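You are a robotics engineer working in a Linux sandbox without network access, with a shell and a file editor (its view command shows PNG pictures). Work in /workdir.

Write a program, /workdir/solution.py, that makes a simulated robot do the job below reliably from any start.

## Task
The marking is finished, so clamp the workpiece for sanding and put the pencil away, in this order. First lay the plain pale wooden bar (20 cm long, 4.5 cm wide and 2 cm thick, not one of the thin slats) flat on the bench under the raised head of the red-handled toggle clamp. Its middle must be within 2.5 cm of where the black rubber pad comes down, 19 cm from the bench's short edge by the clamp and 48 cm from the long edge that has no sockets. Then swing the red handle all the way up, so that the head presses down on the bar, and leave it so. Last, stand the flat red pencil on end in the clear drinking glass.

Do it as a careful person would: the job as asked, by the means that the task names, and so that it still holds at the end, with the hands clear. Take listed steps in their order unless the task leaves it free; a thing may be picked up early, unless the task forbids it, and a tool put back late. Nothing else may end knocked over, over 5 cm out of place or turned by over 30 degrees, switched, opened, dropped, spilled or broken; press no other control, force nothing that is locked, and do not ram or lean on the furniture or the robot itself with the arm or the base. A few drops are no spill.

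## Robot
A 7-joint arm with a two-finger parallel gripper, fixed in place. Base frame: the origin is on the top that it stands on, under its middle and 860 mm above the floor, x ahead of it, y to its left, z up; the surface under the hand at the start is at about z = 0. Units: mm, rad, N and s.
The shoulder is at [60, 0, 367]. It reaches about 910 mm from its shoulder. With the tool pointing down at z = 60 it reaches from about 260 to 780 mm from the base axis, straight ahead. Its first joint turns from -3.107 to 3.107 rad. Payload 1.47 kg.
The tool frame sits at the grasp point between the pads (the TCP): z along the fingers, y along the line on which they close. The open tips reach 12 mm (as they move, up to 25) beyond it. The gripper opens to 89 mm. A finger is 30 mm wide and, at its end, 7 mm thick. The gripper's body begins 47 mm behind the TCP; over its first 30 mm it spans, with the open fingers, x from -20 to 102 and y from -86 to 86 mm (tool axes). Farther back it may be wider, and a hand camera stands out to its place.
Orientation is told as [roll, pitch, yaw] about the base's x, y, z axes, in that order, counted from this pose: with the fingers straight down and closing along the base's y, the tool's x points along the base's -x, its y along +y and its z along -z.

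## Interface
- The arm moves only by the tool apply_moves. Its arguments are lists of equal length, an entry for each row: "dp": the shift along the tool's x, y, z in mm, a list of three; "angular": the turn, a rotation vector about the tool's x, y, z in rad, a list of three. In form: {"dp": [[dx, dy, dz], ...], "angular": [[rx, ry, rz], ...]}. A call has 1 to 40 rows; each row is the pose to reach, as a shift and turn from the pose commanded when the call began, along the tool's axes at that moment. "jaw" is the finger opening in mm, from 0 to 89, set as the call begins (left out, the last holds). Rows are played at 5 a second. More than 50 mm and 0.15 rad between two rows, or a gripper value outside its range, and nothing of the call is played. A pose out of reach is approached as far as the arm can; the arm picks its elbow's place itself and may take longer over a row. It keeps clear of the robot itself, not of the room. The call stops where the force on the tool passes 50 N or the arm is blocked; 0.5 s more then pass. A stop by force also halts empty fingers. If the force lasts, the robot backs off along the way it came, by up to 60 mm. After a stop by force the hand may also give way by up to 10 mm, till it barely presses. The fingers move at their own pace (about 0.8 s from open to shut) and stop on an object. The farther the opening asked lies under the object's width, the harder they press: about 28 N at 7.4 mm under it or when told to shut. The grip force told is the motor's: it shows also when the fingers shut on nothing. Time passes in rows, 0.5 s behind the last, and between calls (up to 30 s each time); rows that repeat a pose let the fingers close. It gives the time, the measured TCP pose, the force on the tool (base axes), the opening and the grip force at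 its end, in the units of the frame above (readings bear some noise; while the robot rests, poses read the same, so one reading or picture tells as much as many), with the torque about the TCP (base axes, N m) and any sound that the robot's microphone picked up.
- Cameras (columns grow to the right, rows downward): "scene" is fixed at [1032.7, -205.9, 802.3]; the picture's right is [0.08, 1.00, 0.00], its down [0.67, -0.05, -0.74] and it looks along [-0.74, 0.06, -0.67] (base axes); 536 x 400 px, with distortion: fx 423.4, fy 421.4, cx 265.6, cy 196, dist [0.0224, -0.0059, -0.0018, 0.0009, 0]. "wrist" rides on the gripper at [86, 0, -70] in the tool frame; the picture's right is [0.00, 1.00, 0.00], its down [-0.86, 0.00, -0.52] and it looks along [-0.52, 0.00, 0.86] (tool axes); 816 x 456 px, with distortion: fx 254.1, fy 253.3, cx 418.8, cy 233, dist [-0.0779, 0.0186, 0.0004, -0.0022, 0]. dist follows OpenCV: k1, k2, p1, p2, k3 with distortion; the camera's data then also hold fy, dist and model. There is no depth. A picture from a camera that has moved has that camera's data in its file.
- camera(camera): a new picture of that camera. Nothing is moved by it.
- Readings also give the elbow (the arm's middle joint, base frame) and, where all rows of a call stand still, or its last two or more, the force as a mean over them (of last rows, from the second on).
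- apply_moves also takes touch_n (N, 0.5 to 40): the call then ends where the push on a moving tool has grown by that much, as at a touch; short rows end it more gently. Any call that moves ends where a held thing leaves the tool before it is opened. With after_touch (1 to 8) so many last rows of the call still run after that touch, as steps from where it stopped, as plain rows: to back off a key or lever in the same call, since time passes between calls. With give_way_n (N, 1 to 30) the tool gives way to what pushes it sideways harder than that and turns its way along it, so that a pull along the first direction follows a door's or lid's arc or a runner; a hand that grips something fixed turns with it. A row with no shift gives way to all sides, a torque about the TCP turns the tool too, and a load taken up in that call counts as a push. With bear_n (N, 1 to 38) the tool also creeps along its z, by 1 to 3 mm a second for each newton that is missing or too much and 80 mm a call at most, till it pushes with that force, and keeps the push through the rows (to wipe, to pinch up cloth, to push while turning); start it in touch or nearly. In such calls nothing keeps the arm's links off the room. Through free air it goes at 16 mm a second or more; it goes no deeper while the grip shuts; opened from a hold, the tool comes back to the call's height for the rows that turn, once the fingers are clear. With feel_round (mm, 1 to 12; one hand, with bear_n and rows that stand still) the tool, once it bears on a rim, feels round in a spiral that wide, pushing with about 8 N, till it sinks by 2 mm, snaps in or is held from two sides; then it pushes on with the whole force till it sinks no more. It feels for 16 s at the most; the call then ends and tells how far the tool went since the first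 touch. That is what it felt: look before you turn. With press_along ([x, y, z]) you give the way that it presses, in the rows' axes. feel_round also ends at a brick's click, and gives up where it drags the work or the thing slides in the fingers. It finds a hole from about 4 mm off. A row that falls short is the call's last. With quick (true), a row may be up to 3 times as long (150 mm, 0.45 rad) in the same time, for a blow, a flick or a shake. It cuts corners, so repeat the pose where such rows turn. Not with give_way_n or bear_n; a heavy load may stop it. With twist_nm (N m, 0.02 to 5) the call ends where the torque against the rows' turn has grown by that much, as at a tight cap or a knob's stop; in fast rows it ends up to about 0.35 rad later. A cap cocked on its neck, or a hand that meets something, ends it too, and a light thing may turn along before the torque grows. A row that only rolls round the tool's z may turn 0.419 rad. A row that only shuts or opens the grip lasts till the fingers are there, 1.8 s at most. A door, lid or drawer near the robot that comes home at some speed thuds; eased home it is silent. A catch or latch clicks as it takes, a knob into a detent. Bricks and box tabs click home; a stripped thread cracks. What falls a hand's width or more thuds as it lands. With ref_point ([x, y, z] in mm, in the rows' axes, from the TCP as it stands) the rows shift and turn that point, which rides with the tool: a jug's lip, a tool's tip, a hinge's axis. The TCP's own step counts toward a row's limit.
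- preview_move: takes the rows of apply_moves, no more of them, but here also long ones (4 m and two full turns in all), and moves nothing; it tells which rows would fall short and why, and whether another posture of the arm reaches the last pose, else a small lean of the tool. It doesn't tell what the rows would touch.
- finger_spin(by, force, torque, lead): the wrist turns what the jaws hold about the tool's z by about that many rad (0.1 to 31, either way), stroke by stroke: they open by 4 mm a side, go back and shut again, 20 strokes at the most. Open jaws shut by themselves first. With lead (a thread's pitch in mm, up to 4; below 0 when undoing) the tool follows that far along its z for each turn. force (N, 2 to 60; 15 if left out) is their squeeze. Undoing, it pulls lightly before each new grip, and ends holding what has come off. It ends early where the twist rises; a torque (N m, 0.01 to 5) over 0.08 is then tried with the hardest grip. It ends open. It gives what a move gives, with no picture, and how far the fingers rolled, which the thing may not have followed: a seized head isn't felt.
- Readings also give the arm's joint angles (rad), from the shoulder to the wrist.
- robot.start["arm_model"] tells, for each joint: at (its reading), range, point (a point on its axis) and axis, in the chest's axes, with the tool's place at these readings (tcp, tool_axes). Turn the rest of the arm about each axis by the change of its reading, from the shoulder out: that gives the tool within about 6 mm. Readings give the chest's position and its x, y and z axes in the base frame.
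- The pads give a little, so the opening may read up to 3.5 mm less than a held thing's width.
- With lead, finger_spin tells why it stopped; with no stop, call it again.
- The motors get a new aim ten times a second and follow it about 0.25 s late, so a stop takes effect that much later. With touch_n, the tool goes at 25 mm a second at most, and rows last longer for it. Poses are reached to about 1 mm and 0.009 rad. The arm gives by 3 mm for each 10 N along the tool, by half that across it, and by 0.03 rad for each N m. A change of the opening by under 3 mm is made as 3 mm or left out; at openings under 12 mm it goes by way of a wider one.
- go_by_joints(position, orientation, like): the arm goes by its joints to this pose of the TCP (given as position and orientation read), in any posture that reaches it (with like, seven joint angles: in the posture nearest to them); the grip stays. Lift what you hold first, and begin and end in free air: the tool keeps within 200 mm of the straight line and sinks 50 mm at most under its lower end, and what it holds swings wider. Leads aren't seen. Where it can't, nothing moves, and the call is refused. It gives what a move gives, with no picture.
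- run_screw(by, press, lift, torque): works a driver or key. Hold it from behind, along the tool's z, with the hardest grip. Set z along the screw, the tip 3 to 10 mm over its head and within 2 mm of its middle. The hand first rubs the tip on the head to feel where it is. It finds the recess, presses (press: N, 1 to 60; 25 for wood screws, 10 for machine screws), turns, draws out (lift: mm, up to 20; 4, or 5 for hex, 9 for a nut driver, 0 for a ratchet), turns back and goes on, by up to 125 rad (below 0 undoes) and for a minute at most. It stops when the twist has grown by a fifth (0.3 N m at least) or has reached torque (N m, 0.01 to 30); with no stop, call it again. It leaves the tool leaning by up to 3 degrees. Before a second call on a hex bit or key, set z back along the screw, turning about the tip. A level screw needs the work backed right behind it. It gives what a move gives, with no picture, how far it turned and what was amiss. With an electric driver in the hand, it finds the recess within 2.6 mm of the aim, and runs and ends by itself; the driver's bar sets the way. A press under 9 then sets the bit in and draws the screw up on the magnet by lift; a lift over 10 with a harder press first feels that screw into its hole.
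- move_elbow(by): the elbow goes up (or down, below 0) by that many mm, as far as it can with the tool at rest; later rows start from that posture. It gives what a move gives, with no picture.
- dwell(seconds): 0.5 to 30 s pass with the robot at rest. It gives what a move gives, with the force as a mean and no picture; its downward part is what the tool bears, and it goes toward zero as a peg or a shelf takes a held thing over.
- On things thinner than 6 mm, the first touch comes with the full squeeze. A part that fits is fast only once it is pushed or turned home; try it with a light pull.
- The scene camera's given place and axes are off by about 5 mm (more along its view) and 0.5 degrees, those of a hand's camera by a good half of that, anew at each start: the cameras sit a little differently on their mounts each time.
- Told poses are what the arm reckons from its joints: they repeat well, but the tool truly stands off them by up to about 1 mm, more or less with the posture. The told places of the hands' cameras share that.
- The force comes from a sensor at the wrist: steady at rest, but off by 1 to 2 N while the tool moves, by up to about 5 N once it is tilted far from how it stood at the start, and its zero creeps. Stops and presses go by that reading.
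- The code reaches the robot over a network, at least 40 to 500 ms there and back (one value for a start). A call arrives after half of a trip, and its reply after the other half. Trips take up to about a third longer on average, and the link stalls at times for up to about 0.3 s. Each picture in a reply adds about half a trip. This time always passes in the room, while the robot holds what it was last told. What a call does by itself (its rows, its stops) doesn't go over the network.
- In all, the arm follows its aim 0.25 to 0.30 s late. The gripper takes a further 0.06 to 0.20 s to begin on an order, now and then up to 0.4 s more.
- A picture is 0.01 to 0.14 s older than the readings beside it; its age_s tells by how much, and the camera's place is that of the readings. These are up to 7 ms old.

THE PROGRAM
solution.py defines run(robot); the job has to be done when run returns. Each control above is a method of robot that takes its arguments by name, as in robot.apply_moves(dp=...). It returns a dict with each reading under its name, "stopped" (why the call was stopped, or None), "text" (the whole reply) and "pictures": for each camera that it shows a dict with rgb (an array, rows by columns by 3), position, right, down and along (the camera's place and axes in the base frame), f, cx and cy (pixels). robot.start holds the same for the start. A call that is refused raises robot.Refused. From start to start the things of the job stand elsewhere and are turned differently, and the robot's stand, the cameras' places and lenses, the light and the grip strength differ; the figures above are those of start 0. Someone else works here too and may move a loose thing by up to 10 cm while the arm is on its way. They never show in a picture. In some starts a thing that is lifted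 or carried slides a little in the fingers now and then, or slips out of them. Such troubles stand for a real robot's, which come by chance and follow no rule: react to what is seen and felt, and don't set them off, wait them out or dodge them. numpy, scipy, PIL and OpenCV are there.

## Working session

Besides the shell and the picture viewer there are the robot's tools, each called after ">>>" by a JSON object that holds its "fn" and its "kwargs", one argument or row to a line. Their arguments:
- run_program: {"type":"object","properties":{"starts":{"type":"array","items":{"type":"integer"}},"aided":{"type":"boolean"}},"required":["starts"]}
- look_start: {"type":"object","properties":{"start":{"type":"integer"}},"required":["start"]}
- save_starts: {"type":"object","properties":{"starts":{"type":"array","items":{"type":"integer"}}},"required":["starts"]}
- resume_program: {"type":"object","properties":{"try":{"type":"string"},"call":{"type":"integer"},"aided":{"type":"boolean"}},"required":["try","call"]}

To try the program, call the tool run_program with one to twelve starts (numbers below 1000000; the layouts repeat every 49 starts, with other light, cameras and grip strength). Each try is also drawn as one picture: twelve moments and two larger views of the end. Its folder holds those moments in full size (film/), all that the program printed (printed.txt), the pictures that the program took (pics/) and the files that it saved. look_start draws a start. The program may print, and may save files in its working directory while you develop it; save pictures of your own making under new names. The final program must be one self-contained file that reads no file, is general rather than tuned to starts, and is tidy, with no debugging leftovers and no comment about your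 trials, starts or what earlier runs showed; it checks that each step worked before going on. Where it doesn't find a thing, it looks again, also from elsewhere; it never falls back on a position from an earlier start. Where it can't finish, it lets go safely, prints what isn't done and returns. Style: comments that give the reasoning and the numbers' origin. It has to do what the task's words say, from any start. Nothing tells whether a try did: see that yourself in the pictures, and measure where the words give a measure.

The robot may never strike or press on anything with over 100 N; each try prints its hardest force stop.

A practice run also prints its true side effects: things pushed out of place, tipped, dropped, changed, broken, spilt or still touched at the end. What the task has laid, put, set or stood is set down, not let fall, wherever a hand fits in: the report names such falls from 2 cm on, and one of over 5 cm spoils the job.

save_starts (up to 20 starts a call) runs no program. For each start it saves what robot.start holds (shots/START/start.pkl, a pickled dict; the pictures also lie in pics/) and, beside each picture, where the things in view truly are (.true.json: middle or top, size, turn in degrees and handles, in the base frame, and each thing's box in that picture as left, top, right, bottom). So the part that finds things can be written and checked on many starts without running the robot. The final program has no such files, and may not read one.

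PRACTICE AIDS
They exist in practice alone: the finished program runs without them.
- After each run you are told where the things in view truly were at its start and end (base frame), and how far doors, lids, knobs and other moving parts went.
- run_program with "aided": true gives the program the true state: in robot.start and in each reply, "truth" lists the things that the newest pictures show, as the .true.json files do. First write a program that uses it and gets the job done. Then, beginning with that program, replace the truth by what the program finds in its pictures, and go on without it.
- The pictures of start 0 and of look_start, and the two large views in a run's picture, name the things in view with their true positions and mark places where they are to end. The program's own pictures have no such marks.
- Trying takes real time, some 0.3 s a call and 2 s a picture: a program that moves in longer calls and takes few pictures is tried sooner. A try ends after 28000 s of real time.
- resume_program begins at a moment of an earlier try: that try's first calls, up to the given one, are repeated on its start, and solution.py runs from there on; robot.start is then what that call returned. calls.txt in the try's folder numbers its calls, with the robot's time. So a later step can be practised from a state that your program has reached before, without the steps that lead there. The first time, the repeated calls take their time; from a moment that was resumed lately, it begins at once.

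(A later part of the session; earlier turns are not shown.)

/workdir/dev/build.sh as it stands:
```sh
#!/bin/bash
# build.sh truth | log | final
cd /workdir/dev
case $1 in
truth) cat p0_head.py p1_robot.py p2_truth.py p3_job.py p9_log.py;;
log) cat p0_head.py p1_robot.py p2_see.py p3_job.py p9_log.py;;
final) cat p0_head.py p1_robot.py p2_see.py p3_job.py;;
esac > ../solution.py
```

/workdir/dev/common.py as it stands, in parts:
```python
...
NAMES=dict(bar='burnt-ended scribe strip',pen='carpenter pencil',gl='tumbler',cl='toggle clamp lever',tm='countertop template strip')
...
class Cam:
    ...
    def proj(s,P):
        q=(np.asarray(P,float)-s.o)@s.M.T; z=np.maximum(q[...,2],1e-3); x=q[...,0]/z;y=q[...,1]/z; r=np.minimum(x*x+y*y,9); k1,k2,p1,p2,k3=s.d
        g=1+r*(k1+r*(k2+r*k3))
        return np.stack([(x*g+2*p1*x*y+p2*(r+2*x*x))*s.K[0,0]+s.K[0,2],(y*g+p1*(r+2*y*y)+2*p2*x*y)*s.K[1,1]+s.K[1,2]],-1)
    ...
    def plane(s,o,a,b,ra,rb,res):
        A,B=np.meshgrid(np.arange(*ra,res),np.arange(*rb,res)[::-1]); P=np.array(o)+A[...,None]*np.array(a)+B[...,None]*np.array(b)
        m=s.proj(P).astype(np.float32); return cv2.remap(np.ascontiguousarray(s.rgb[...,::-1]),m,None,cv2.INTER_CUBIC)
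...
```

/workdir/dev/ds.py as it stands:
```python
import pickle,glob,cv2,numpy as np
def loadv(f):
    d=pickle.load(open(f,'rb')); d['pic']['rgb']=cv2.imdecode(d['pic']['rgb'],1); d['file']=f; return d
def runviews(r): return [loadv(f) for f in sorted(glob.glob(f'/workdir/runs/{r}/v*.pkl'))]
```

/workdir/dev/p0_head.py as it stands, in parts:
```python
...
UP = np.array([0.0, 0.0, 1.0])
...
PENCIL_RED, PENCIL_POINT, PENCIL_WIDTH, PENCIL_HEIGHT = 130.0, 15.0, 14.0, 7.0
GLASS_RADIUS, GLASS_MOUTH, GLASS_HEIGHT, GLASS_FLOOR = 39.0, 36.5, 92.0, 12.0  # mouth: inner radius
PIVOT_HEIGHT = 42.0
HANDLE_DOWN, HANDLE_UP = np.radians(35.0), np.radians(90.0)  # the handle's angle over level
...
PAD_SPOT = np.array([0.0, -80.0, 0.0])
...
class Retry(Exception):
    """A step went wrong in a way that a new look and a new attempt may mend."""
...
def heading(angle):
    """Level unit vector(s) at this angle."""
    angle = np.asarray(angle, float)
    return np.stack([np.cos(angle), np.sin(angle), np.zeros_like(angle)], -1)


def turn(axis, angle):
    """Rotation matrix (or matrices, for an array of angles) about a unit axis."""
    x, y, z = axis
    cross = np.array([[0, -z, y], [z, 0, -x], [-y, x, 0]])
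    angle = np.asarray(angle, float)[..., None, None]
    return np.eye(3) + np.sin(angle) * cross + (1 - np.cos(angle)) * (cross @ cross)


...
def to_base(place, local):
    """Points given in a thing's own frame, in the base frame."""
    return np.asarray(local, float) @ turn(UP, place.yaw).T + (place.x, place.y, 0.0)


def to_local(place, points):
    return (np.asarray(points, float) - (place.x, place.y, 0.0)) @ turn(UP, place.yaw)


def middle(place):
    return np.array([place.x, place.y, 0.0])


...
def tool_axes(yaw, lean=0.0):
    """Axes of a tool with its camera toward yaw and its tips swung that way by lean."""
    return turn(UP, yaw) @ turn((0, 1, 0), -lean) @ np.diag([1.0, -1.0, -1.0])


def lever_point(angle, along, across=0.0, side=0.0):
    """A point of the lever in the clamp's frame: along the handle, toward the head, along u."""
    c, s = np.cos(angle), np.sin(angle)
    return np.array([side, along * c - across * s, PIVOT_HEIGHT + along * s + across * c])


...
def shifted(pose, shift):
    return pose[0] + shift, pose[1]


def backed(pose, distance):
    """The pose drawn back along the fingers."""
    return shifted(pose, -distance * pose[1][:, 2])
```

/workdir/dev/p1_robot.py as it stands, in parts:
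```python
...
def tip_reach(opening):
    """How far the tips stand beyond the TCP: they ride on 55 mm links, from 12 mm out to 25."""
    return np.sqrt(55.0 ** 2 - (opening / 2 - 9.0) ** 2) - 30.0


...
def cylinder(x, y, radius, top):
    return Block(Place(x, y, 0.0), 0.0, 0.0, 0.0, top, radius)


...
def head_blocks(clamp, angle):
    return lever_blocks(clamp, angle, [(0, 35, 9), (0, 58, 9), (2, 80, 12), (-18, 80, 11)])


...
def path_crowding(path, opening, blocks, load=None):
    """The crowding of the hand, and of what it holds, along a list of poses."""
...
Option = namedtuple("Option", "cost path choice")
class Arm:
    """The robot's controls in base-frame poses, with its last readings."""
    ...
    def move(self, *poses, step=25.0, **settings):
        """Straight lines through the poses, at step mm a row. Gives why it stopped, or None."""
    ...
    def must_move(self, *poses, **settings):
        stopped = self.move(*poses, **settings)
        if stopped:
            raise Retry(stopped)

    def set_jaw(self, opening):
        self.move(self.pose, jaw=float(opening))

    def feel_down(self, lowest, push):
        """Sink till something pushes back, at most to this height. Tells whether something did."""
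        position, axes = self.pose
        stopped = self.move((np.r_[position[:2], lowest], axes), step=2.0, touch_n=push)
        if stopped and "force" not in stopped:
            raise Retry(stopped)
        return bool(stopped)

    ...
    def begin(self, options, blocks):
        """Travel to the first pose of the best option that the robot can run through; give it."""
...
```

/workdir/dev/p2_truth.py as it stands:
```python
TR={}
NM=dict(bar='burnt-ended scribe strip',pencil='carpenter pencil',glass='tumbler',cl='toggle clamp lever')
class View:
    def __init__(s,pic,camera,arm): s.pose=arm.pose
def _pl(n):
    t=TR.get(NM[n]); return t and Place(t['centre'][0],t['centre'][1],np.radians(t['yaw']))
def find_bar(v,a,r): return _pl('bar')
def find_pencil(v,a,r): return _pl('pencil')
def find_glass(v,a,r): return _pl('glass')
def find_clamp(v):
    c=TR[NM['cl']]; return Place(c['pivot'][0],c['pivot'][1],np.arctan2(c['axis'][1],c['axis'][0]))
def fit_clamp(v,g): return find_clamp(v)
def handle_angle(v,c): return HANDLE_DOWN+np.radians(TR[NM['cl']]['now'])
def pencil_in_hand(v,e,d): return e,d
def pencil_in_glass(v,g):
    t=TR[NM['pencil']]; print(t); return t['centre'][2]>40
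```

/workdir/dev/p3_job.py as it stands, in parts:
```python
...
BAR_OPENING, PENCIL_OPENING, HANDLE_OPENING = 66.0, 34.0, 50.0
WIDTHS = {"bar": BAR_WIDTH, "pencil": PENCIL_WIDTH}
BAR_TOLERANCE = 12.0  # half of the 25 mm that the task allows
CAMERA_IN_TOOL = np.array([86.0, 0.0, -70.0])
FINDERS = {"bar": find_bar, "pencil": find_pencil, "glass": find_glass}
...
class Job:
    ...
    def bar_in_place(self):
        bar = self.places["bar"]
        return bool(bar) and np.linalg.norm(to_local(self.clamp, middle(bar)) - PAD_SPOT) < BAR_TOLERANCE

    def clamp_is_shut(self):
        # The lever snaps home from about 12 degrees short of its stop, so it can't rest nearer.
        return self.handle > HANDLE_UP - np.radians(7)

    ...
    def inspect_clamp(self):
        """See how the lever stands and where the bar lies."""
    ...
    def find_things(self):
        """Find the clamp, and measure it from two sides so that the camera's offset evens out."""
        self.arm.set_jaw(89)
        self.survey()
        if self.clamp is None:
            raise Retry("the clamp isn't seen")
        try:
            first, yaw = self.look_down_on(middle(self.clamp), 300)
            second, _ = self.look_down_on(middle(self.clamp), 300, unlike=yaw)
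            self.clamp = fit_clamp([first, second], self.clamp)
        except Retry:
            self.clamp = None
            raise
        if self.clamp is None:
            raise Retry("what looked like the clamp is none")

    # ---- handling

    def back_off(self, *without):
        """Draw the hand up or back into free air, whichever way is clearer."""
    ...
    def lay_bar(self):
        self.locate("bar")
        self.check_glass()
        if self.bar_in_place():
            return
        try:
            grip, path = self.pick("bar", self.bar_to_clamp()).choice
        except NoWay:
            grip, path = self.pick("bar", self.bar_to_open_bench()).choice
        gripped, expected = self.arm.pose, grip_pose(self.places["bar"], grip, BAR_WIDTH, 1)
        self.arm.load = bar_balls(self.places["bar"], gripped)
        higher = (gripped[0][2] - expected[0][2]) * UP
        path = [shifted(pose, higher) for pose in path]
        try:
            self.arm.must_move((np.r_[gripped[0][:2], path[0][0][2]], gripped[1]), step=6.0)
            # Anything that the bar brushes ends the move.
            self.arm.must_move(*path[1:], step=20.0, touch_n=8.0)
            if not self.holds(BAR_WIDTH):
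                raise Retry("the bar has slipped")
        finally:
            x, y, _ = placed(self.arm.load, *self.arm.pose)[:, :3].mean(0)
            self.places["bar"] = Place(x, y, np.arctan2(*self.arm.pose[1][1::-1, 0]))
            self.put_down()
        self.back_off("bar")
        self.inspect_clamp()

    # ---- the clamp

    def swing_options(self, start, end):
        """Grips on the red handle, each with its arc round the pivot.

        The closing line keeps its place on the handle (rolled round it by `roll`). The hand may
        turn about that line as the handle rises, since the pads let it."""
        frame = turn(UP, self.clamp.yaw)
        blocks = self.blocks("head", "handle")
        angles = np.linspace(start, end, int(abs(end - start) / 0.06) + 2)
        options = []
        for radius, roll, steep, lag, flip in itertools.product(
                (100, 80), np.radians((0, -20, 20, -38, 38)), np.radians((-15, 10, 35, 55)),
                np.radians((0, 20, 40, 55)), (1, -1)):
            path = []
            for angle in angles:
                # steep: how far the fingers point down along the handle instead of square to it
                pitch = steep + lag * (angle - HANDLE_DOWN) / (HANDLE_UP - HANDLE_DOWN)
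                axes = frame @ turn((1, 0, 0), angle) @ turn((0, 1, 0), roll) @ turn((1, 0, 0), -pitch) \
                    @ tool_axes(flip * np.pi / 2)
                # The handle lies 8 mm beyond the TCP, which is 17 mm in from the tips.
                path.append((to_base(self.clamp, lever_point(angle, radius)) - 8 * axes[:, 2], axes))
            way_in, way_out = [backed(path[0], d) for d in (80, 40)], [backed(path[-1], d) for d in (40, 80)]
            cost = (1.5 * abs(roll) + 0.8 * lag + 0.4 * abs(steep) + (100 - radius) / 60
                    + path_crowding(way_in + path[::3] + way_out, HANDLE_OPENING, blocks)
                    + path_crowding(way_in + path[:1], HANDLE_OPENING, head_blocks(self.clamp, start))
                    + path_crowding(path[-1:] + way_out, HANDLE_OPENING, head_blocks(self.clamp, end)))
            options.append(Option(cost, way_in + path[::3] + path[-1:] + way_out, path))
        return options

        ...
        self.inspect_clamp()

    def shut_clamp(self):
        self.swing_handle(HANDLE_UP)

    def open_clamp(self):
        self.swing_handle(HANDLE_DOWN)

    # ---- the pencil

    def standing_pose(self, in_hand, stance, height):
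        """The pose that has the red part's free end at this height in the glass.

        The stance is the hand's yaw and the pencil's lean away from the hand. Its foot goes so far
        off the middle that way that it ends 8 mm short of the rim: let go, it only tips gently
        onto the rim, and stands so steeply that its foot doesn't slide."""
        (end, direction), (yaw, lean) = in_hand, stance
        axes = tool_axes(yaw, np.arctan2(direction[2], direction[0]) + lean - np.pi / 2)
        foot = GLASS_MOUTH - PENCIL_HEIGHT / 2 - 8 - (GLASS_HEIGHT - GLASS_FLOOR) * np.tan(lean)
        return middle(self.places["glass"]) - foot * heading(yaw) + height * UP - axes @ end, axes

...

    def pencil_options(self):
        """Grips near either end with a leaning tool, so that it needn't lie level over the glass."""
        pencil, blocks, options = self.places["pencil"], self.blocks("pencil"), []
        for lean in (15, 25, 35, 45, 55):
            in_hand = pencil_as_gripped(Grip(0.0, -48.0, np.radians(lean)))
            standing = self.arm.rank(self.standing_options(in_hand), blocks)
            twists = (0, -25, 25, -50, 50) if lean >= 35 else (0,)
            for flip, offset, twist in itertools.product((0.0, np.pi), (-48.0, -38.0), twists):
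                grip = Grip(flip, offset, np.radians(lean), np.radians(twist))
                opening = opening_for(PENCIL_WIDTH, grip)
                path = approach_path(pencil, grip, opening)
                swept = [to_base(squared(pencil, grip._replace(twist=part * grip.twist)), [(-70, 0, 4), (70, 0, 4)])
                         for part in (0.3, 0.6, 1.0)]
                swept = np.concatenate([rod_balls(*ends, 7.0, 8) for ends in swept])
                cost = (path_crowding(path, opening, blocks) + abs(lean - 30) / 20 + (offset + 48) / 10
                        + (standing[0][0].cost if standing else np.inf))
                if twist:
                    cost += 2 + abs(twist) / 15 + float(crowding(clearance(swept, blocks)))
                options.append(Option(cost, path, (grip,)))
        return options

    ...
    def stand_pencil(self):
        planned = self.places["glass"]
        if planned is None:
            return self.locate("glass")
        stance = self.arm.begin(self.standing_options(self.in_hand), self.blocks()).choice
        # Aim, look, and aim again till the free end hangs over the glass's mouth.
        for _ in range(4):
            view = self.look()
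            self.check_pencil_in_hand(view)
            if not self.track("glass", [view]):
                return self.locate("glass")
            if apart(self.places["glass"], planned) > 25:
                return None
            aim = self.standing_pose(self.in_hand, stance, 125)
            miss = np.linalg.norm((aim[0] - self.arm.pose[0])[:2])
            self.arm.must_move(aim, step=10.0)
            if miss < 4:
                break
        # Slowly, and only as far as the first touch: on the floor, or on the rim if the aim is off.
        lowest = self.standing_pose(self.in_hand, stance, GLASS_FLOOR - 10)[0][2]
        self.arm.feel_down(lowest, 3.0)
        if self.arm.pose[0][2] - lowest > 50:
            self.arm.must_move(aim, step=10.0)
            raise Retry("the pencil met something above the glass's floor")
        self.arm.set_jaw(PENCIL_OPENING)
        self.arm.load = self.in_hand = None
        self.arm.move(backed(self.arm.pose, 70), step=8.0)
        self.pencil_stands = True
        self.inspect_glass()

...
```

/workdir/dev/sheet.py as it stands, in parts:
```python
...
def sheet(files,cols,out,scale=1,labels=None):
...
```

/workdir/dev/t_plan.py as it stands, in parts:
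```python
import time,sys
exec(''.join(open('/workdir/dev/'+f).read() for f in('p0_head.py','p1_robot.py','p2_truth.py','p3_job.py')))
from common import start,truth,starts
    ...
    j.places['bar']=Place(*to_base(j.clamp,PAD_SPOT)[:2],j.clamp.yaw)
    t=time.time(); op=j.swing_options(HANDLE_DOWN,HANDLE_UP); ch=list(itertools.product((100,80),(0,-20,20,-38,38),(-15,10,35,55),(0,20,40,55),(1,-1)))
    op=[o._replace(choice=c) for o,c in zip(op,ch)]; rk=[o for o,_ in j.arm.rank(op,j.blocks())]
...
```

>>> {"fn": "resume_program", "kwargs": {
  "try": "008_start19",
  "call": 86,
  "aided": true
}}

```text
start 19: the program ran to its end; ended at 181 s after 11 calls; force stops 0; side effects: none; picture: runs/009_start19/film.png
truly, at the start (base frame, mm): burnt-ended scribe strip middle [289.0, -337.0, 10.0], turned 135.0 degrees; toggle clamp lever middle [182.0, -751.0, 80.0], turned to -0.0 degrees (shut 0.0, open 55.0); carpenter pencil middle [440.0, -319.0, 4.0], turned -19.0 degrees; tumbler middle [328.0, -214.0, 46.0], turned -68.0 degrees; glue gun switch middle [-302.0, -449.0, 211.0], slid to 0.0 (shut 0.0, open 12.0); hot glue gun trigger middle [-286.0, -401.0, 146.0], turned to -0.0 degrees (shut 0.0, open 18.0); hot glue gun middle [-298.0, -427.0, 130.0], turned 155.0 degrees; outlet test button middle [-221.0, -637.0, 68.0], slid to -0.0 (shut 0.0, open 3.0); outlet reset button middle [-241.0, -617.0, 68.0], slid to -0.0 (shut 0.0, open 3.0); charger cord middle [-151.0, -619.0, 12.0]; charger plug middle [-215.0, -611.0, 38.0], turned 135.0 degrees; battery charger middle [-50.0, -728.0, 24.0], turned 135.0 degrees; countertop template strip middle [138.0, -357.0, 3.0], turned 135.0 degrees; battery pack middle [-297.0, -424.0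, 25.0], turned 155.0 degrees; screwdriver bit middle [-61.0, -180.0, 19.0], turned to 0.0 degrees (shut 0.0, open 360.0)
truly, at the end (base frame, mm): burnt-ended scribe strip middle [255.0, -679.0, 9.0], turned -45.0 degrees; toggle clamp lever middle [210.0, -723.0, 83.0], turned to 54.1 degrees (shut 0.0, open 55.0); carpenter pencil middle [318.0, -202.0, 72.0], turned 135.0 degrees; tumbler middle [328.0, -214.0, 46.0], turned -68.0 degrees; countertop template strip middle [138.0, -357.0, 3.0], turned 135.0 degrees
truly, parts that move: toggle clamp lever turns from 0 (shut) to 55 (open) degrees: -0 at the start, -0 to 54.1 on the way, 54.1 at the end; glue gun switch slides from 0 (shut) to 12 (open) mm: 0 at the start, 0 to 0 on the way, 0 at the end; hot glue gun trigger turns from 0 (shut) to 18 (open) degrees: -0 at the start, -0 to -0 on the way, -0 at the end; outlet test button slides from 0 (shut) to 3 (open) mm: -0 at the start, -0 to -0 on the way, -0 at the end; outlet reset button slides from 0 (shut) to 3 (open) mm: -0 at the start, -0 to -0 on the way, -0 at the end; screwdriver bit turns from 0 (shut) to 360 (open) degrees: 0 at the start, 0 to 0 on the way, 0 at the end
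touch [312.0, -199.0, 84.0] 82 [12.0, 157.0] [ 326.3 -212.4  137.3] [-0.4 -0.7  0.7] 13.9
18 [318.0, -202.0, 72.0] 53 [12.0, 132.0] [ 326.3 -212.4  137.2] [-0.2 -0.6  0.2] 18.0
24 [318.0, -202.0, 72.0] 53 [12.0, 132.0] [ 326.3 -212.4  137.2] [-0.3 -0.6  0.3] 24.0
34 [318.0, -202.0, 72.0] 53 [12.0, 132.0] [ 326.3 -212.4  137.1] [-0.3 -0.7  0.2] 34.1
back [318.0, -202.0, 72.0] 53 [12.0, 132.0] [ 362.  -248.7  184.7] [-0.3 -0.7  0. ] 34.1
later [318.0, -202.0, 72.0] 53 [12.0, 132.0] [ 362.  -248.7  184.7] [-0.3 -0.7  0. ] 34.1
```

```bash
cd /workdir/dev; cat > x_rel.py <<'E'

def run(robot):
    a=Arm(robot)
    def show(tag):
        o=robot.camera(camera='wrist'); T={t['name']:t for t in o['truth']}; t=T['carpenter pencil']
        print(tag,t['centre'],t['tilt'],t['foot_top_z'],T['tumbler']['centre'],a.force,a.opening)
    way=a.pose[1][:,2]*(1,1,0); way/=np.linalg.norm(way)
    a.move(shifted(a.pose,4*UP))
    foot=np.array([319.,-206,12]); Rr=turn(np.cross(UP,way),np.radians(-3))
    a.move((foot+Rr@(a.pose[0]-foot),Rr@a.pose[1]))
    a.move(shifted(a.pose,10*way),step=2.); show('moved')
    a.feel_down(a.pose[0][2]-10,3.)
    show('touch')
    a.set_jaw(34); show('34')
    a.move(backed(a.pose,70),step=8.); show('back')
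    robot.dwell(seconds=20); show('later')
E
cat p0_head.py p1_robot.py x_rel.py > ../solution.py
```

```text
(no output)
```

>>> {"fn": "resume_program", "kwargs": {
  "try": "008_start19",
  "call": 86,
  "aided": true
}}

```text
start 19: the program ran to its end; ended at 184 s after 12 calls; force stops 0; side effects: none; picture: runs/010_start19/film.png
truly, at the start (base frame, mm): burnt-ended scribe strip middle [289.0, -337.0, 10.0], turned 135.0 degrees; toggle clamp lever middle [182.0, -751.0, 80.0], turned to -0.0 degrees (shut 0.0, open 55.0); carpenter pencil middle [440.0, -319.0, 4.0], turned -19.0 degrees; tumbler middle [328.0, -214.0, 46.0], turned -68.0 degrees; glue gun switch middle [-302.0, -449.0, 211.0], slid to 0.0 (shut 0.0, open 12.0); hot glue gun trigger middle [-286.0, -401.0, 146.0], turned to -0.0 degrees (shut 0.0, open 18.0); hot glue gun middle [-298.0, -427.0, 130.0], turned 155.0 degrees; outlet test button middle [-221.0, -637.0, 68.0], slid to -0.0 (shut 0.0, open 3.0); outlet reset button middle [-241.0, -617.0, 68.0], slid to -0.0 (shut 0.0, open 3.0); charger cord middle [-151.0, -619.0, 12.0]; charger plug middle [-215.0, -611.0, 38.0], turned 135.0 degrees; battery charger middle [-50.0, -728.0, 24.0], turned 135.0 degrees; countertop template strip middle [138.0, -357.0, 3.0], turned 135.0 degrees; battery pack middle [-297.0, -424.0, 25.0], turned 155.0 degrees; screwdriver bit middle [-61.0, -180.0, 19.0], turned to 0.0 degrees (shut 0.0, open 360.0)
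truly, at the end (base frame, mm): burnt-ended scribe strip middle [255.0, -679.0, 9.0], turned -45.0 degrees; toggle clamp lever middle [210.0, -723.0, 83.0], turned to 54.1 degrees (shut 0.0, open 55.0); carpenter pencil middle [305.0, -194.0, 84.0], turned 137.0 degrees; tumbler middle [328.0, -214.0, 46.0], turned -68.0 degrees; countertop template strip middle [138.0, -357.0, 3.0], turned 135.0 degrees
truly, parts that move: toggle clamp lever turns from 0 (shut) to 55 (open) degrees: -0 at the start, -0 to 54.1 on the way, 54.1 at the end; glue gun switch slides from 0 (shut) to 12 (open) mm: 0 at the start, 0 to 0 on the way, 0 at the end; hot glue gun trigger turns from 0 (shut) to 18 (open) degrees: -0 at the start, -0 to -0 on the way, -0 at the end; outlet test button slides from 0 (shut) to 3 (open) mm: -0 at the start, -0 to -0 on the way, -0 at the end; outlet reset button slides from 0 (shut) to 3 (open) mm: -0 at the start, -0 to -0 on the way, -0 at the end; screwdriver bit turns from 0 (shut) to 360 (open) degrees: 0 at the start, 0 to 0 on the way, 0 at the end
moved [308.0, -196.0, 89.0] 85 [16.0, 161.0] [328.0, -214.0, 46.0] [-0.3 -0.7  0.1] 13.9
touch [308.0, -196.0, 85.0] 85 [12.0, 157.0] [328.0, -214.0, 46.0] [-0.3 -0.6  0.5] 13.9
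34 [305.0, -194.0, 84.0] 82 [12.0, 157.0] [328.0, -214.0, 46.0] [-0.2 -0.6  0.2] 34.1
back [305.0, -194.0, 84.0] 82 [12.0, 157.0] [328.0, -214.0, 46.0] [ 0.1 -0.6 -0.2] 34.1
later [305.0, -194.0, 84.0] 82 [12.0, 157.0] [328.0, -214.0, 46.0] [ 0.1 -0.6 -0.2] 34.1
```

```bash
cd /workdir/dev; python - <<'E'
s=open('p3_job.py').read()
def rep(a,b,n=1):
    global s
    assert s.count(a)==n,(a,s.count(a)); s=s.replace(a,b)
rep('''BAR_TOLERANCE = 12.0  # half of the 25 mm that the task allows
''','')
rep('''        bar = self.places["bar"]
        return bool(bar) and np.linalg.norm(to_local(self.clamp, middle(bar)) - PAD_SPOT) < BAR_TOLERANCE
''','''        # The task allows 25 mm. Half of that is asked for at first, so that a second measurement,
        # once the clamp is shut, doesn't contradict the first.
        bar, allowed = self.places["bar"], 21.0 if self.clamp_is_shut() else 12.0
        return bool(bar) and np.linalg.norm(to_local(self.clamp, middle(bar)) - PAD_SPOT) < allowed
''')
rep('''        self.back_off("bar")
        self.inspect_clamp()
''','''        self.back_off("bar")
''')
a=s.index('    def swing_options(self'); b=s.index('    # ---- the pencil')
s=s[:a]+'''    def swing_options(self):
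        """Grips on the red handle, each with its arc up round the pivot.

        The closing line keeps its place on the handle (rolled round it by `roll`). The hand may
        turn about that line as the handle rises, since the pads let it."""
        frame = turn(UP, self.clamp.yaw)
        blocks = self.blocks("head", "handle")
        angles = np.linspace(self.handle, HANDLE_UP, int((HANDLE_UP - self.handle) / 0.06) + 2)
        options = []
        for radius, roll, steep, lag, flip in itertools.product(
                (100, 80), np.radians((0, -20, 20, -38, 38)), np.radians((-15, 10, 35, 55)),
                np.radians((0, 20, 40, 55)), (1, -1)):
            path = []
            for angle in angles:
                # steep: how far the fingers point down along the handle instead of square to it
                pitch = steep + lag * (angle - HANDLE_DOWN) / (HANDLE_UP - HANDLE_DOWN)
                axes = frame @ turn((1, 0, 0), angle) @ turn((0, 1, 0), roll) @ turn((1, 0, 0), -pitch) \\
                    @ tool_axes(flip * np.pi / 2)
                # The handle lies 8 mm beyond the TCP, which is 17 mm in from the tips.
                path.append((to_base(self.clamp, lever_point(angle, radius)) - 8 * axes[:, 2], axes))
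            way_in, way_out = [backed(path[0], d) for d in (80, 40)], [backed(path[-1], d) for d in (40, 80)]
            cost = (1.5 * abs(roll) + 0.8 * lag + 0.4 * abs(steep) + (100 - radius) / 60
                    + path_crowding(way_in + path[::3] + way_out, HANDLE_OPENING, blocks)
                    + path_crowding(way_in + path[:1], HANDLE_OPENING, head_blocks(self.clamp, self.handle))
                    + path_crowding(path[-1:] + way_out, HANDLE_OPENING, head_blocks(self.clamp, HANDLE_UP)))
            options.append(Option(cost, way_in + path[::3] + path[-1:] + way_out, path))
        return options

    def shut_clamp(self):
        self.inspect_clamp()
        if not self.bar_in_place() or self.clamp_is_shut():
            return
        self.arm.set_jaw(HANDLE_OPENING)
        arc = self.arm.begin(self.swing_options(), self.blocks()).choice
        try:
            self.arm.must_move(backed(arc[0], 40), step=15.0)
            self.arm.must_move(arc[0], step=5.0, touch_n=6.0)
            self.arm.set_jaw(0)
            if not 10 < self.arm.opening < 30:
                raise Retry("the fingers didn't close on the handle")
            self.arm.move(*arc[1:])
            self.handle = HANDLE_UP
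        finally:
            self.arm.set_jaw(HANDLE_OPENING)
            self.arm.move(backed(self.arm.pose, 80), step=15.0)
        self.inspect_clamp()

    def open_clamp(self):
        """Take back a clamping that missed the bar's middle.

        The toggle holds harder than the pads' friction, so shut fingers push the handle over."""
        blocks, options = self.blocks("head", "handle"), []
        for yaw, lean in itertools.product(np.arange(8) * np.pi / 4, np.radians((0, 25, 45))):
            axes = tool_axes(self.clamp.yaw + yaw, lean)
            # 22 mm are half the handle, half a finger and a little air at the handle's lower stop.
            arc = [(to_base(self.clamp, lever_point(angle, 100, 22)) - tip_reach(0) * axes[:, 2], axes)
                   for angle in np.linspace(self.handle + 0.15, HANDLE_DOWN, 20)]
            way_in, way_out = [backed(arc[0], 70), arc[0]], backed(arc[-1], 70)
            cost = (lean + 0.5 * abs(np.sin(yaw)) + path_crowding(way_in, 0.0, self.blocks())
                    + path_crowding(arc[::4] + [arc[-1], way_out], 0.0, blocks))
            options.append(Option(cost, way_in + arc[4::5] + [way_out], arc))
        self.arm.set_jaw(0)
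        arc = self.arm.begin(options, self.blocks()).choice
        self.arm.must_move(arc[0], step=8.0, touch_n=6.0)
        self.arm.move(*arc[1:])
        self.handle = HANDLE_DOWN
        self.arm.move(backed(self.arm.pose, 70), step=15.0)
        self.arm.set_jaw(HANDLE_OPENING)
        self.inspect_clamp()

'''+s[b:]
a=s.index('    def standing_pose(self'); b=s.index('    def pencil_options(self')
s=s[:a]+'''    def standing_pose(self, in_hand, stance, height, gap=17.0):
        """The pose that has the red part's free end at this height in the glass.

        The stance is the hand's yaw and the pencil's lean away from the hand. Standing on the
        floor, the pencil would be this gap short of the rim on that side."""
        (end, direction), (yaw, lean) = in_hand, stance
        axes = tool_axes(yaw, np.arctan2(direction[2], direction[0]) + lean - np.pi / 2)
        foot = GLASS_MOUTH - PENCIL_HEIGHT / 2 - gap - (GLASS_HEIGHT - GLASS_FLOOR) * np.tan(lean)
        return middle(self.places["glass"]) - foot * heading(yaw) + height * UP - axes @ end, axes

    def standing_options(self, in_hand):
        """The pencil leans by 5 degrees like the glass's wall, or by more if the arm needs that."""
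        glass, options = self.places["glass"], []
        rim = [cylinder(*(middle(glass) + GLASS_RADIUS * way)[:2], 1.0, GLASS_HEIGHT)
               for way in heading(np.arange(16) * np.pi / 8)]
        blocks = self.blocks("glass", "pencil") + rim
        for yaw, (lean, dislike) in itertools.product(np.arange(24) * np.pi / 12, ((5, 0.0), (20, 4.0))):
            stance = (yaw, np.radians(lean))
            path = [self.standing_pose(in_hand, stance, height) for height in (135, 95, 55)]
            path += [self.standing_pose(in_hand, stance, GLASS_FLOOR, RIM_GAP)]
            path += [backed(path[-1], 35), backed(path[-1], 70)]
            options.append(Option(dislike + path_crowding(path, PENCIL_OPENING, blocks), path, stance))
        return options

'''+s[b:]
rep('''        # Slowly, and only as far as the first touch: on the floor, or on the rim if the aim is off.
        lowest = self.standing_pose(self.in_hand, stance, GLASS_FLOOR - 10)[0][2]
        self.arm.feel_down(lowest, 3.0)
        if self.arm.pose[0][2] - lowest > 50:
            self.arm.must_move(aim, step=10.0)
            raise Retry("the pencil met something above the glass's floor")
''','''        # Slowly, and only as far as a first touch, which would be on the rim if the aim is off.
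        inside = self.standing_pose(self.in_hand, stance, GLASS_FLOOR + 25)
        if self.arm.feel_down(inside[0][2], 3.0) and self.arm.pose[0][2] > inside[0][2] + 15:
            self.arm.must_move(aim, step=10.0)
            raise Retry("the pencil met something above the glass's floor")
        # Glass is slippery: only close to the wall does the pencil stay steep once it is let go.
        self.arm.move(self.standing_pose(self.in_hand, stance, GLASS_FLOOR + 25, RIM_GAP), step=2.0, touch_n=2.5)
        self.arm.feel_down(inside[0][2] - 40, 3.0)
''')
rep('''WIDTHS = {''','''RIM_GAP = 5.0  # how far the pencil is left to tip onto the rim: just over the cameras' error
WIDTHS = {''')
open('p3_job.py','w').write(s)
s=open('p0_head.py').read(); rep('39.0, 36.5,','39.0, 36.0,'); open('p0_head.py','w').write(s)
E
sed -i 's/op=j.swing_options(HANDLE_DOWN,HANDLE_UP)/op=j.swing_options()/' t_plan.py; ./build.sh truth
```

```text
(no output)
```

>>> {"fn": "resume_program", "kwargs": {
  "try": "008_start18",
  "call": 54,
  "aided": true
}}

```text
start 18: the program ran to its end; ended at 434 s after 223 calls; force stops 0; side effects: none; picture: runs/011_start18/film.png
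truly, at the start (base frame, mm): burnt-ended scribe strip middle [328.0, 116.0, 10.0], turned -45.0 degrees; toggle clamp lever middle [313.0, 256.0, 80.0], turned to -0.0 degrees (shut 0.0, open 55.0); carpenter pencil middle [222.0, -225.0, 4.0], turned 171.0 degrees; tumbler middle [434.0, -269.0, 46.0], turned 56.0 degrees; short drawer pull middle [387.0, 404.0, 10.0], turned 45.0 degrees; short drawer pull middle [358.0, 433.0, 10.0], turned 45.0 degrees; pull tray middle [353.0, 439.0, 20.0], turned 45.0 degrees; short drawer pull middle [331.0, 462.0, 10.0], turned 45.0 degrees; battery charger middle [544.0, 234.0, 24.0], turned -45.0 degrees
truly, at the end (base frame, mm): burnt-ended scribe strip middle [240.0, 185.0, 9.0], turned -45.0 degrees; toggle clamp lever middle [285.0, 228.0, 83.0], turned to 54.1 degrees (shut 0.0, open 55.0); carpenter pencil middle [456.0, -248.0, 84.0], turned -136.0 degrees; tumbler middle [434.0, -269.0, 46.0], turned 56.0 degrees; countertop template strip middle [506.0, -159.0, 3.0], turned -45.0 degrees; screwdriver bit middle [556.0, -315.0, 19.0], turned to 0.0 degrees (shut 0.0, open 360.0); screwdriver direction switch middle [612.0, -354.0, 42.0], slid to 8.0 (shut 0.0, open 16.0); left cleat screw middle [706.0, -269.0, 46.0], slid to 0.0 (shut 0.0, open 17.0); push-start screwdriver middle [647.0, -374.0, 19.0], turned 142.0 degrees; hot glue gun trigger middle [781.0, -94.0, 146.0], turned to -0.0 degrees (shut 0.0, open 18.0)
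truly, parts that move: toggle clamp lever turns from 0 (shut) to 55 (open) degrees: -0 at the start, -0 to 54.2 on the way, 54.1 at the end; outlet test button slides from 0 (shut) to 3 (open) mm: -0 at the start, -0 to -0 on the way, -0 at the end; outlet reset button slides from 0 (shut) to 3 (open) mm: -0 at the start, -0 to -0 on the way, -0 at the end; screwdriver bit turns from 0 (shut) to 360 (open) degrees: 0 at the start, 0 to 0 on the way, 0 at the end; screwdriver direction switch slides from 0 (shut) to 16 (open) mm: 8 at the start, 8 to 8 on the way, 8 at the end; left cleat screw slides from 0 (shut) to 17 (open) mm: 0 at the start, 0 to 0 on the way, 0 at the end; hot glue gun trigger turns from 0 (shut) to 18 (open) degrees: -0 at the start, -0 to -0 on the way, -0 at the end; middle cleat screw slides from 0 (shut) to 17 (open) mm: 0 at the start, 0 to 0 on the way, 0 at the end
l got
lay_bar: stopped in row 1: the force on the tool changed by as much as was asked; the commanded pose now lies on the row's line, as far along as the tool got
lay_bar: stopped in row 3: the held thing left the tool; the commanded pose is now the measured one
lay_bar: stopped in row 1: the force on the tool changed by as much as was asked; the commanded pose now lies on the row's line, as far along as the tool got
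lay_bar: stopped in row 1: the force on the tool changed by as much as was asked; the commanded pose now lies on the row's line, as far along as the tool got
lay_bar: stopped in row 2: the force on the tool changed by as much as was asked; the commanded pose now lies on the row's line, as far along as the tool got
{'name': 'carpenter pencil', 'centre': [456.0, -248.0, 84.0], 'size': [145.0, 14.0, 7.0], 'yaw': -136.0, 'tilt': 80, 'foot_top_z': [12.0, 156.0]}
The job is done.
cpu 20
```

```bash
cd /workdir/dev; grep -v -E "travel|PIC|set_jaw" ../runs/011_start18/log.txt | cut -c1-120 | grep -E "open_clamp|shut_clamp|^lay|lay_bar apply" | head -50
```

```text
  #37 lay_bar apply t=140.8 p=[315.1, 134.4, 37.5] F=[0.5, -2.5, -14.7] w=44.8 q=[0.6, 0.3, -0.0, 2.8, 0.3, -0.0, 1.1]  
  #38 lay_bar apply t=142.1 p=[315.4, 132.9, 39.3] F=[2.2, -3.2, -10.7] w=44.8 q=[0.5, 0.3, 0.0, 2.8, 0.3, -0.0, 1.0]  s
lay_bar: stopped in row 1: the force on the tool changed by as much as was asked; the commanded pose now lies on the row
  #59 lay_bar apply t=172.3 p=[315.7, 134.3, 38.0] F=[0.5, -2.5, -14.2] w=45.2 q=[0.6, 0.3, -0.0, 2.8, 0.3, -0.0, 1.1]  
  #60 lay_bar apply t=173.7 p=[316.9, 133.0, 37.9] F=[2.5, -5.6, -9.9] w=44.8 q=[0.5, 0.3, 0.0, 2.8, 0.3, -0.0, 1.1]  st
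lay_bar: stopped in row 1: the force on the tool changed by as much as was asked; the commanded pose now lies on the row
  #81 lay_bar apply t=203.8 p=[318.2, 136.7, 44.0] F=[0.2, 0.1, -0.1] w=0.0 q=[0.6, 0.3, -0.0, 2.8, 0.3, 0.0, 1.0]  stop
lay_bar: stopped in row 3: the held thing left the tool; the commanded pose is now the measured one
  #101 lay_bar apply t=231.5 p=[309.4, 139.6, 38.3] F=[2.3, -2.8, -14.0] w=45.2 q=[0.6, 0.3, -0.0, 2.8, 0.3, -0.0, 1.1] 
  #102 lay_bar apply t=232.8 p=[312.0, 138.0, 37.5] F=[5.3, -6.2, -9.4] w=44.8 q=[0.6, 0.3, 0.0, 2.8, 0.3, -0.0, 1.0]  s
lay_bar: stopped in row 1: the force on the tool changed by as much as was asked; the commanded pose now lies on the row
  #123 lay_bar apply t=262.3 p=[311.1, 139.3, 37.5] F=[0.0, -2.6, -15.5] w=45.2 q=[0.6, 0.3, 0.0, 2.8, 0.3, -0.0, 1.0]  
  #124 lay_bar apply t=263.6 p=[312.7, 139.8, 36.9] F=[1.9, -3.0, -10.8] w=44.8 q=[0.5, 0.3, 0.0, 2.8, 0.3, -0.0, 1.0]  
lay_bar: stopped in row 1: the force on the tool changed by as much as was asked; the commanded pose now lies on the row
  #145 lay_bar apply t=293.1 p=[311.9, 140.4, 45.1] F=[1.3, -2.5, -8.8] w=44.8 q=[0.6, 0.3, -0.1, 2.9, 0.2, -0.0, 1.1]  
  #146 lay_bar apply t=294.9 p=[320.9, 130.2, 50.4] F=[2.3, -3.7, -6.2] w=44.8 q=[0.6, 0.3, -0.1, 2.8, 0.2, 0.0, 1.1]  s
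lay_bar: stopped in row 2: the force on the tool changed by as much as was asked; the commanded pose now lies on the row
  #166 lay_bar apply t=322.0 p=[322.8, 126.8, 42.7] F=[0.3, 0.1, -1.6] w=44.8 q=[0.6, 0.3, -0.0, 2.8, 0.4, 0.0, 0.9]  
  #167 lay_bar apply t=331.5 p=[282.4, 142.0, 42.6] F=[0.1, 0.1, -1.3] w=44.8 q=[0.6, 0.3, 0.1, 2.9, 0.5, -0.0, 1.0]  
  #179 shut_clamp apply t=352.0 p=[366.0, 310.0, 144.0] F=[0.2, -0.3, -0.2] w=50.4 q=[0.8, 0.4, 0.0, 2.0, 0.0, 1.1, 0.0]
  #180 shut_clamp apply t=354.4 p=[357.2, 300.9, 106.9] F=[0.1, -0.3, 0.0] w=50.4 q=[0.8, 0.5, 0.0, 2.1, -0.0, 0.9, 0.0]
  #182 shut_clamp apply t=360.0 p=[306.5, 249.6, 149.9] F=[21.9, 13.6, -17.0] w=18.1 q=[0.8, -0.0, 0.0, 2.6, 0.0, 0.6, -
  #184 shut_clamp apply t=364.3 p=[302.4, 247.2, 230.4] F=[0.2, -0.2, -0.2] w=49.6 q=[0.8, -0.2, 0.0, 2.5, 0.0, 0.9, -0.
```

```bash
cd /workdir/dev; python - <<'E'
s=open('p3_job.py').read()
def rep(a,b,n=1):
    global s
    assert s.count(a)==n,(a,s.count(a)); s=s.replace(a,b)
rep('''            raise Retry("what looked like the clamp is none")
''','''            raise Retry("what looked like the clamp is none")
        self.handle = handle_angle([first, second], self.clamp) or self.handle
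''')
open('p3_job.py','w').write(s)
E
./build.sh truth
```

```text
(no output)
```

>>> {"fn": "resume_program", "kwargs": {
  "try": "008_start18",
  "call": 54,
  "aided": true
}}

```text
start 18: the program ran to its end; ended at 305 s after 127 calls; force stops 0; side effects: none; picture: runs/012_start18/film.png
truly, at the start (base frame, mm): burnt-ended scribe strip middle [328.0, 116.0, 10.0], turned -45.0 degrees; toggle clamp lever middle [313.0, 256.0, 80.0], turned to -0.0 degrees (shut 0.0, open 55.0); carpenter pencil middle [222.0, -225.0, 4.0], turned 171.0 degrees; tumbler middle [434.0, -269.0, 46.0], turned 56.0 degrees; short drawer pull middle [387.0, 404.0, 10.0], turned 45.0 degrees; short drawer pull middle [358.0, 433.0, 10.0], turned 45.0 degrees; pull tray middle [353.0, 439.0, 20.0], turned 45.0 degrees; short drawer pull middle [331.0, 462.0, 10.0], turned 45.0 degrees; battery charger middle [544.0, 234.0, 24.0], turned -45.0 degrees
truly, at the end (base frame, mm): burnt-ended scribe strip middle [240.0, 185.0, 9.0], turned -45.0 degrees; toggle clamp lever middle [285.0, 228.0, 83.0], turned to 54.1 degrees (shut 0.0, open 55.0); carpenter pencil middle [453.0, -250.0, 85.0], turned -135.0 degrees; tumbler middle [434.0, -269.0, 46.0], turned 56.0 degrees; countertop template strip middle [506.0, -159.0, 3.0], turned -45.0 degrees; screwdriver bit middle [556.0, -315.0, 19.0], turned to 0.0 degrees (shut 0.0, open 360.0); screwdriver direction switch middle [612.0, -354.0, 42.0], slid to 8.0 (shut 0.0, open 16.0); left cleat screw middle [706.0, -269.0, 46.0], slid to 0.0 (shut 0.0, open 17.0); push-start screwdriver middle [647.0, -374.0, 19.0], turned 142.0 degrees; hot glue gun trigger middle [781.0, -94.0, 146.0],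 turned to -0.0 degrees (shut 0.0, open 18.0)
truly, parts that move: toggle clamp lever turns from 0 (shut) to 55 (open) degrees: -0 at the start, -0 to 54.2 on the way, 54.1 at the end; outlet test button slides from 0 (shut) to 3 (open) mm: -0 at the start, -0 to -0 on the way, -0 at the end; outlet reset button slides from 0 (shut) to 3 (open) mm: -0 at the start, -0 to -0 on the way, -0 at the end; hot glue gun trigger turns from 0 (shut) to 18 (open) degrees: -0 at the start, -0 to -0 on the way, -0 at the end; screwdriver bit turns from 0 (shut) to 360 (open) degrees: 0 at the start, 0 to 0 on the way, 0 at the end; screwdriver direction switch slides from 0 (shut) to 16 (open) mm: 8 at the start, 8 to 8 on the way, 8 at the end; left cleat screw slides from 0 (shut) to 17 (open) mm: 0 at the start, 0 to 0 on the way, 0 at the end; middle cleat screw slides from 0 (shut) to 17 (open) mm: 0 at the start, 0 to 0 on the way, 0 at the end
lay_bar: stopped in row 5: the held thing left the tool; the commanded pose is now the measured one
{'name': 'carpenter pencil', 'centre': [453.0, -250.0, 85.0], 'size': [145.0, 14.0, 7.0], 'yaw': -135.0, 'tilt': 90, 'foot_top_z': [12.0, 157.0]}
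The job is done.
cpu 10
```

```bash
cd /workdir/dev; grep -v -E "travel|PIC|set_jaw" ../runs/012_start18/log.txt | cut -c1-120 | grep -E "open_clamp|shut_clamp|^lay|lay_bar apply" | head -50
```

```text
  #26 open_clamp apply t=130.3 p=[272.3, 216.6, 162.2] F=[0.3, 0.2, 0.0] w=0.0 q=[0.9, -0.2, -0.1, 2.8, -0.1, 0.5, 0.1] 
  #27 open_clamp apply t=134.9 p=[347.0, 289.7, 141.7] F=[0.3, 0.0, -0.2] w=0.0 q=[0.9, 0.2, -0.1, 2.5, 0.1, 0.5, -0.0] 
  #28 open_clamp apply t=136.7 p=[346.6, 289.3, 212.0] F=[0.1, 0.2, -0.2] w=0.0 q=[0.9, -0.0, -0.1, 2.4, 0.0, 0.7, 0.0] 
  #49 lay_bar apply t=167.9 p=[316.2, 135.2, 42.0] F=[0.1, -0.1, -1.3] w=44.8 q=[0.6, 0.3, -0.0, 2.8, 0.3, 0.0, 1.0]  
  #50 lay_bar apply t=171.2 p=[296.6, 72.3, 43.9] F=[0.5, 0.0, 0.1] w=33.2 q=[0.3, 0.2, 0.1, 3.0, 0.3, -0.1, 0.9]  stopp
lay_bar: stopped in row 5: the held thing left the tool; the commanded pose is now the measured one
  #70 lay_bar apply t=199.4 p=[296.9, 81.4, 42.3] F=[0.3, 0.2, -1.0] w=44.8 q=[0.3, 0.3, 0.1, 3.0, 0.5, -0.1, 0.8]  
  #71 lay_bar apply t=203.5 p=[289.9, 134.5, 42.6] F=[0.6, 0.1, -0.9] w=44.8 q=[0.6, 0.3, 0.1, 2.9, 0.5, -0.0, 0.9]  
  #83 shut_clamp apply t=222.1 p=[367.1, 310.0, 144.5] F=[0.2, 0.2, -0.1] w=50.4 q=[0.8, 0.4, 0.0, 2.0, -0.0, 1.1, 0.0] 
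  #84 shut_clamp apply t=224.7 p=[356.5, 300.8, 106.4] F=[0.3, 0.0, -0.1] w=50.4 q=[0.8, 0.5, 0.0, 2.1, -0.0, 0.9, 0.0] 
  #86 shut_clamp apply t=230.3 p=[305.4, 249.0, 149.7] F=[21.4, 13.0, -17.4] w=18.1 q=[0.8, -0.0, 0.0, 2.6, -0.0, 0.6, 0
  #88 shut_clamp apply t=234.2 p=[301.8, 247.5, 230.4] F=[0.0, 0.1, -0.1] w=49.6 q=[0.8, -0.2, 0.0, 2.5, 0.0, 0.9, 0.0] 
```

```bash
cd /workdir/dev; cat >> ds.py <<'E'
from common import *
import os
def allruns(): return sorted(os.path.basename(os.path.dirname(f)) for f in glob.glob('/workdir/runs/*/v000.pkl'))
E
python -c "
from ds import *; from sheet import sheet
ims=[];lab=[]
for r in allruns()[:18]:
    V=runviews(r)
    pick=[v for v in V if v['stack']=='lay_bar/locate/look_down_on/look'][:1]+[v for v in V if v['stack']=='lay_bar/pick/look'][:1]+[v for v in V if 'inspect_clamp' in v['stack']][:1]+[v for v in V if v['camera']=='scene'][1:2]
    for v in pick:
        t=v['truth'][NAMES['bar']]; y=np.radians(t['yaw']); a=np.array([np.cos(y),np.sin(y),0]); b=np.array([-a[1],a[0],0])
        ims.append(Cam(v['pic']).plane([*t['centre'][:2],19],a,b,(-135,135),(-52,52),1.15)); lab.append(r[9:])
sheet(ims,8,'a.png',1,lab)
"
```

```text
(no output)
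```

View /workdir/dev/a.png

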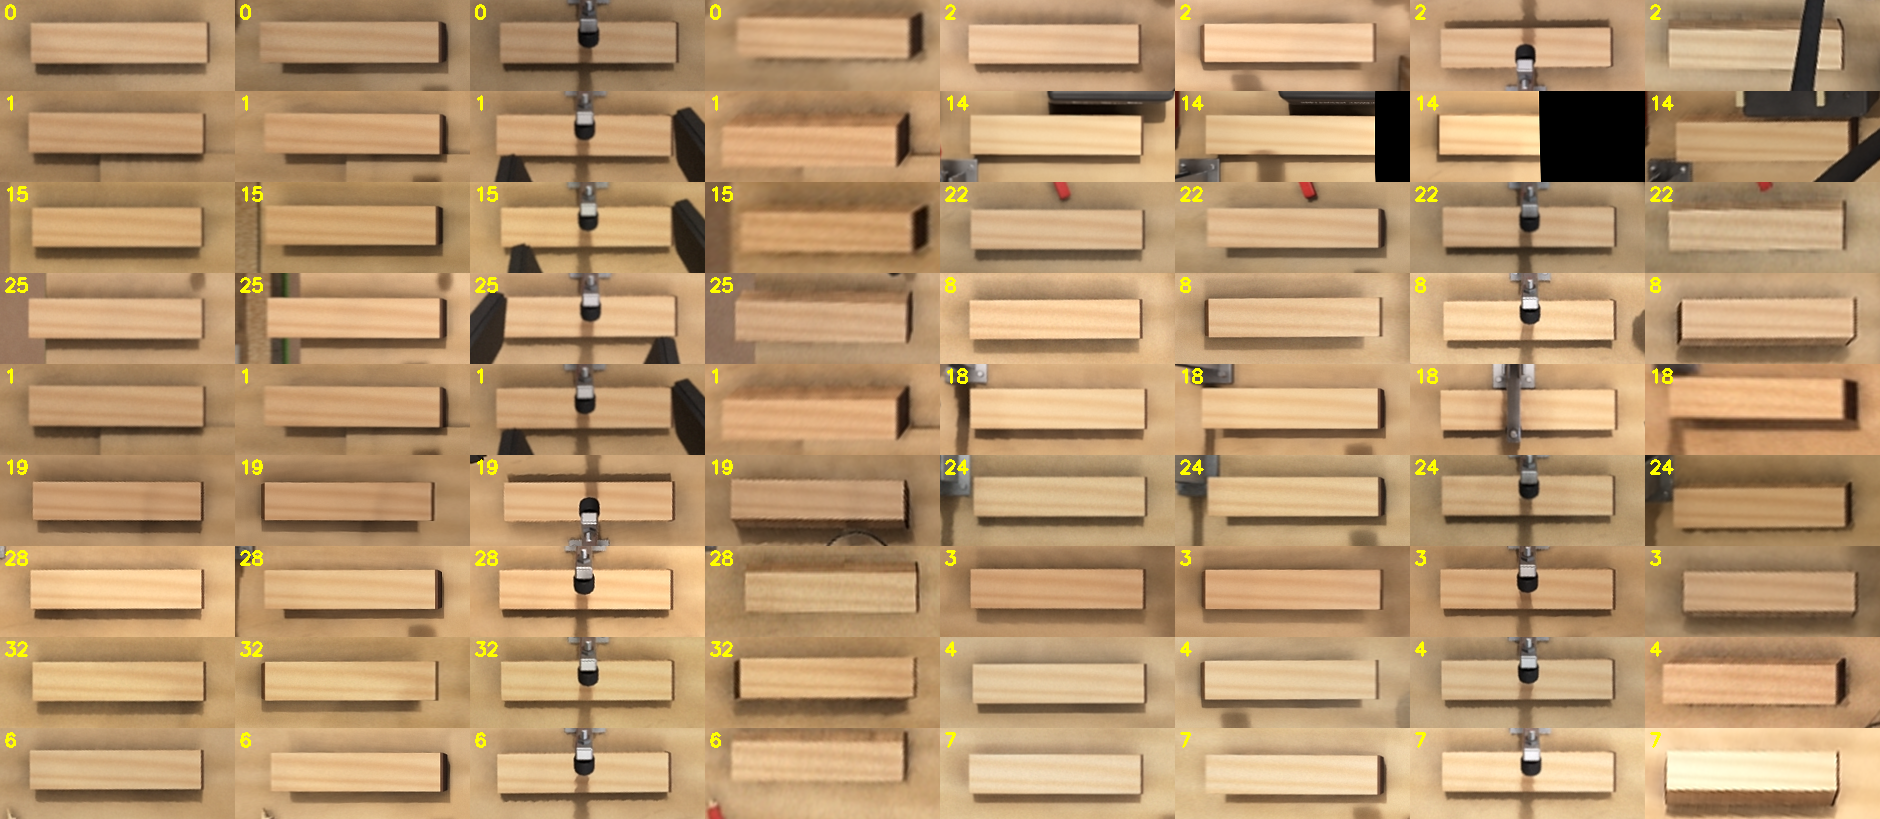

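```bash
cd /workdir/dev; python -c "
from ds import *; from sheet import sheet
ims=[];lab=[]
for r in allruns()[:18]:
    V=runviews(r)
    def vis(v):
        t=v['truth'].get(NAMES['gl']); 
        if not t: return 1e9
        c=Cam(v['pic']); p=c.proj([*t['centre'][:2],92]); return np.hypot(p[0]-420,p[1]-150)
    pick=[min([v for v in V[:4] if v['camera']=='wrist'],key=vis)]+[v for v in V if v['stack']=='take_pencil/locate/look_down_on/look'][:1]+[v for v in V if v['stack']=='stand_pencil/look'][:1]+[v for v in V if v['camera']=='scene'][1:2]+[v for v in V if 'inspect_glass/look_down' in v['stack']][:1]
    if len(pick)<5: continue
    for v in pick:
        t=v['truth'][NAMES['gl']]
        ims.append(Cam(v['pic']).plane([*t['centre'][:2],92],[1,0,0],[0,1,0],(-55,55),(-55,55),0.9)); lab.append(r[9:])
sheet(ims,15,'a.png',1,lab)
"
```

```text
(no output)
```

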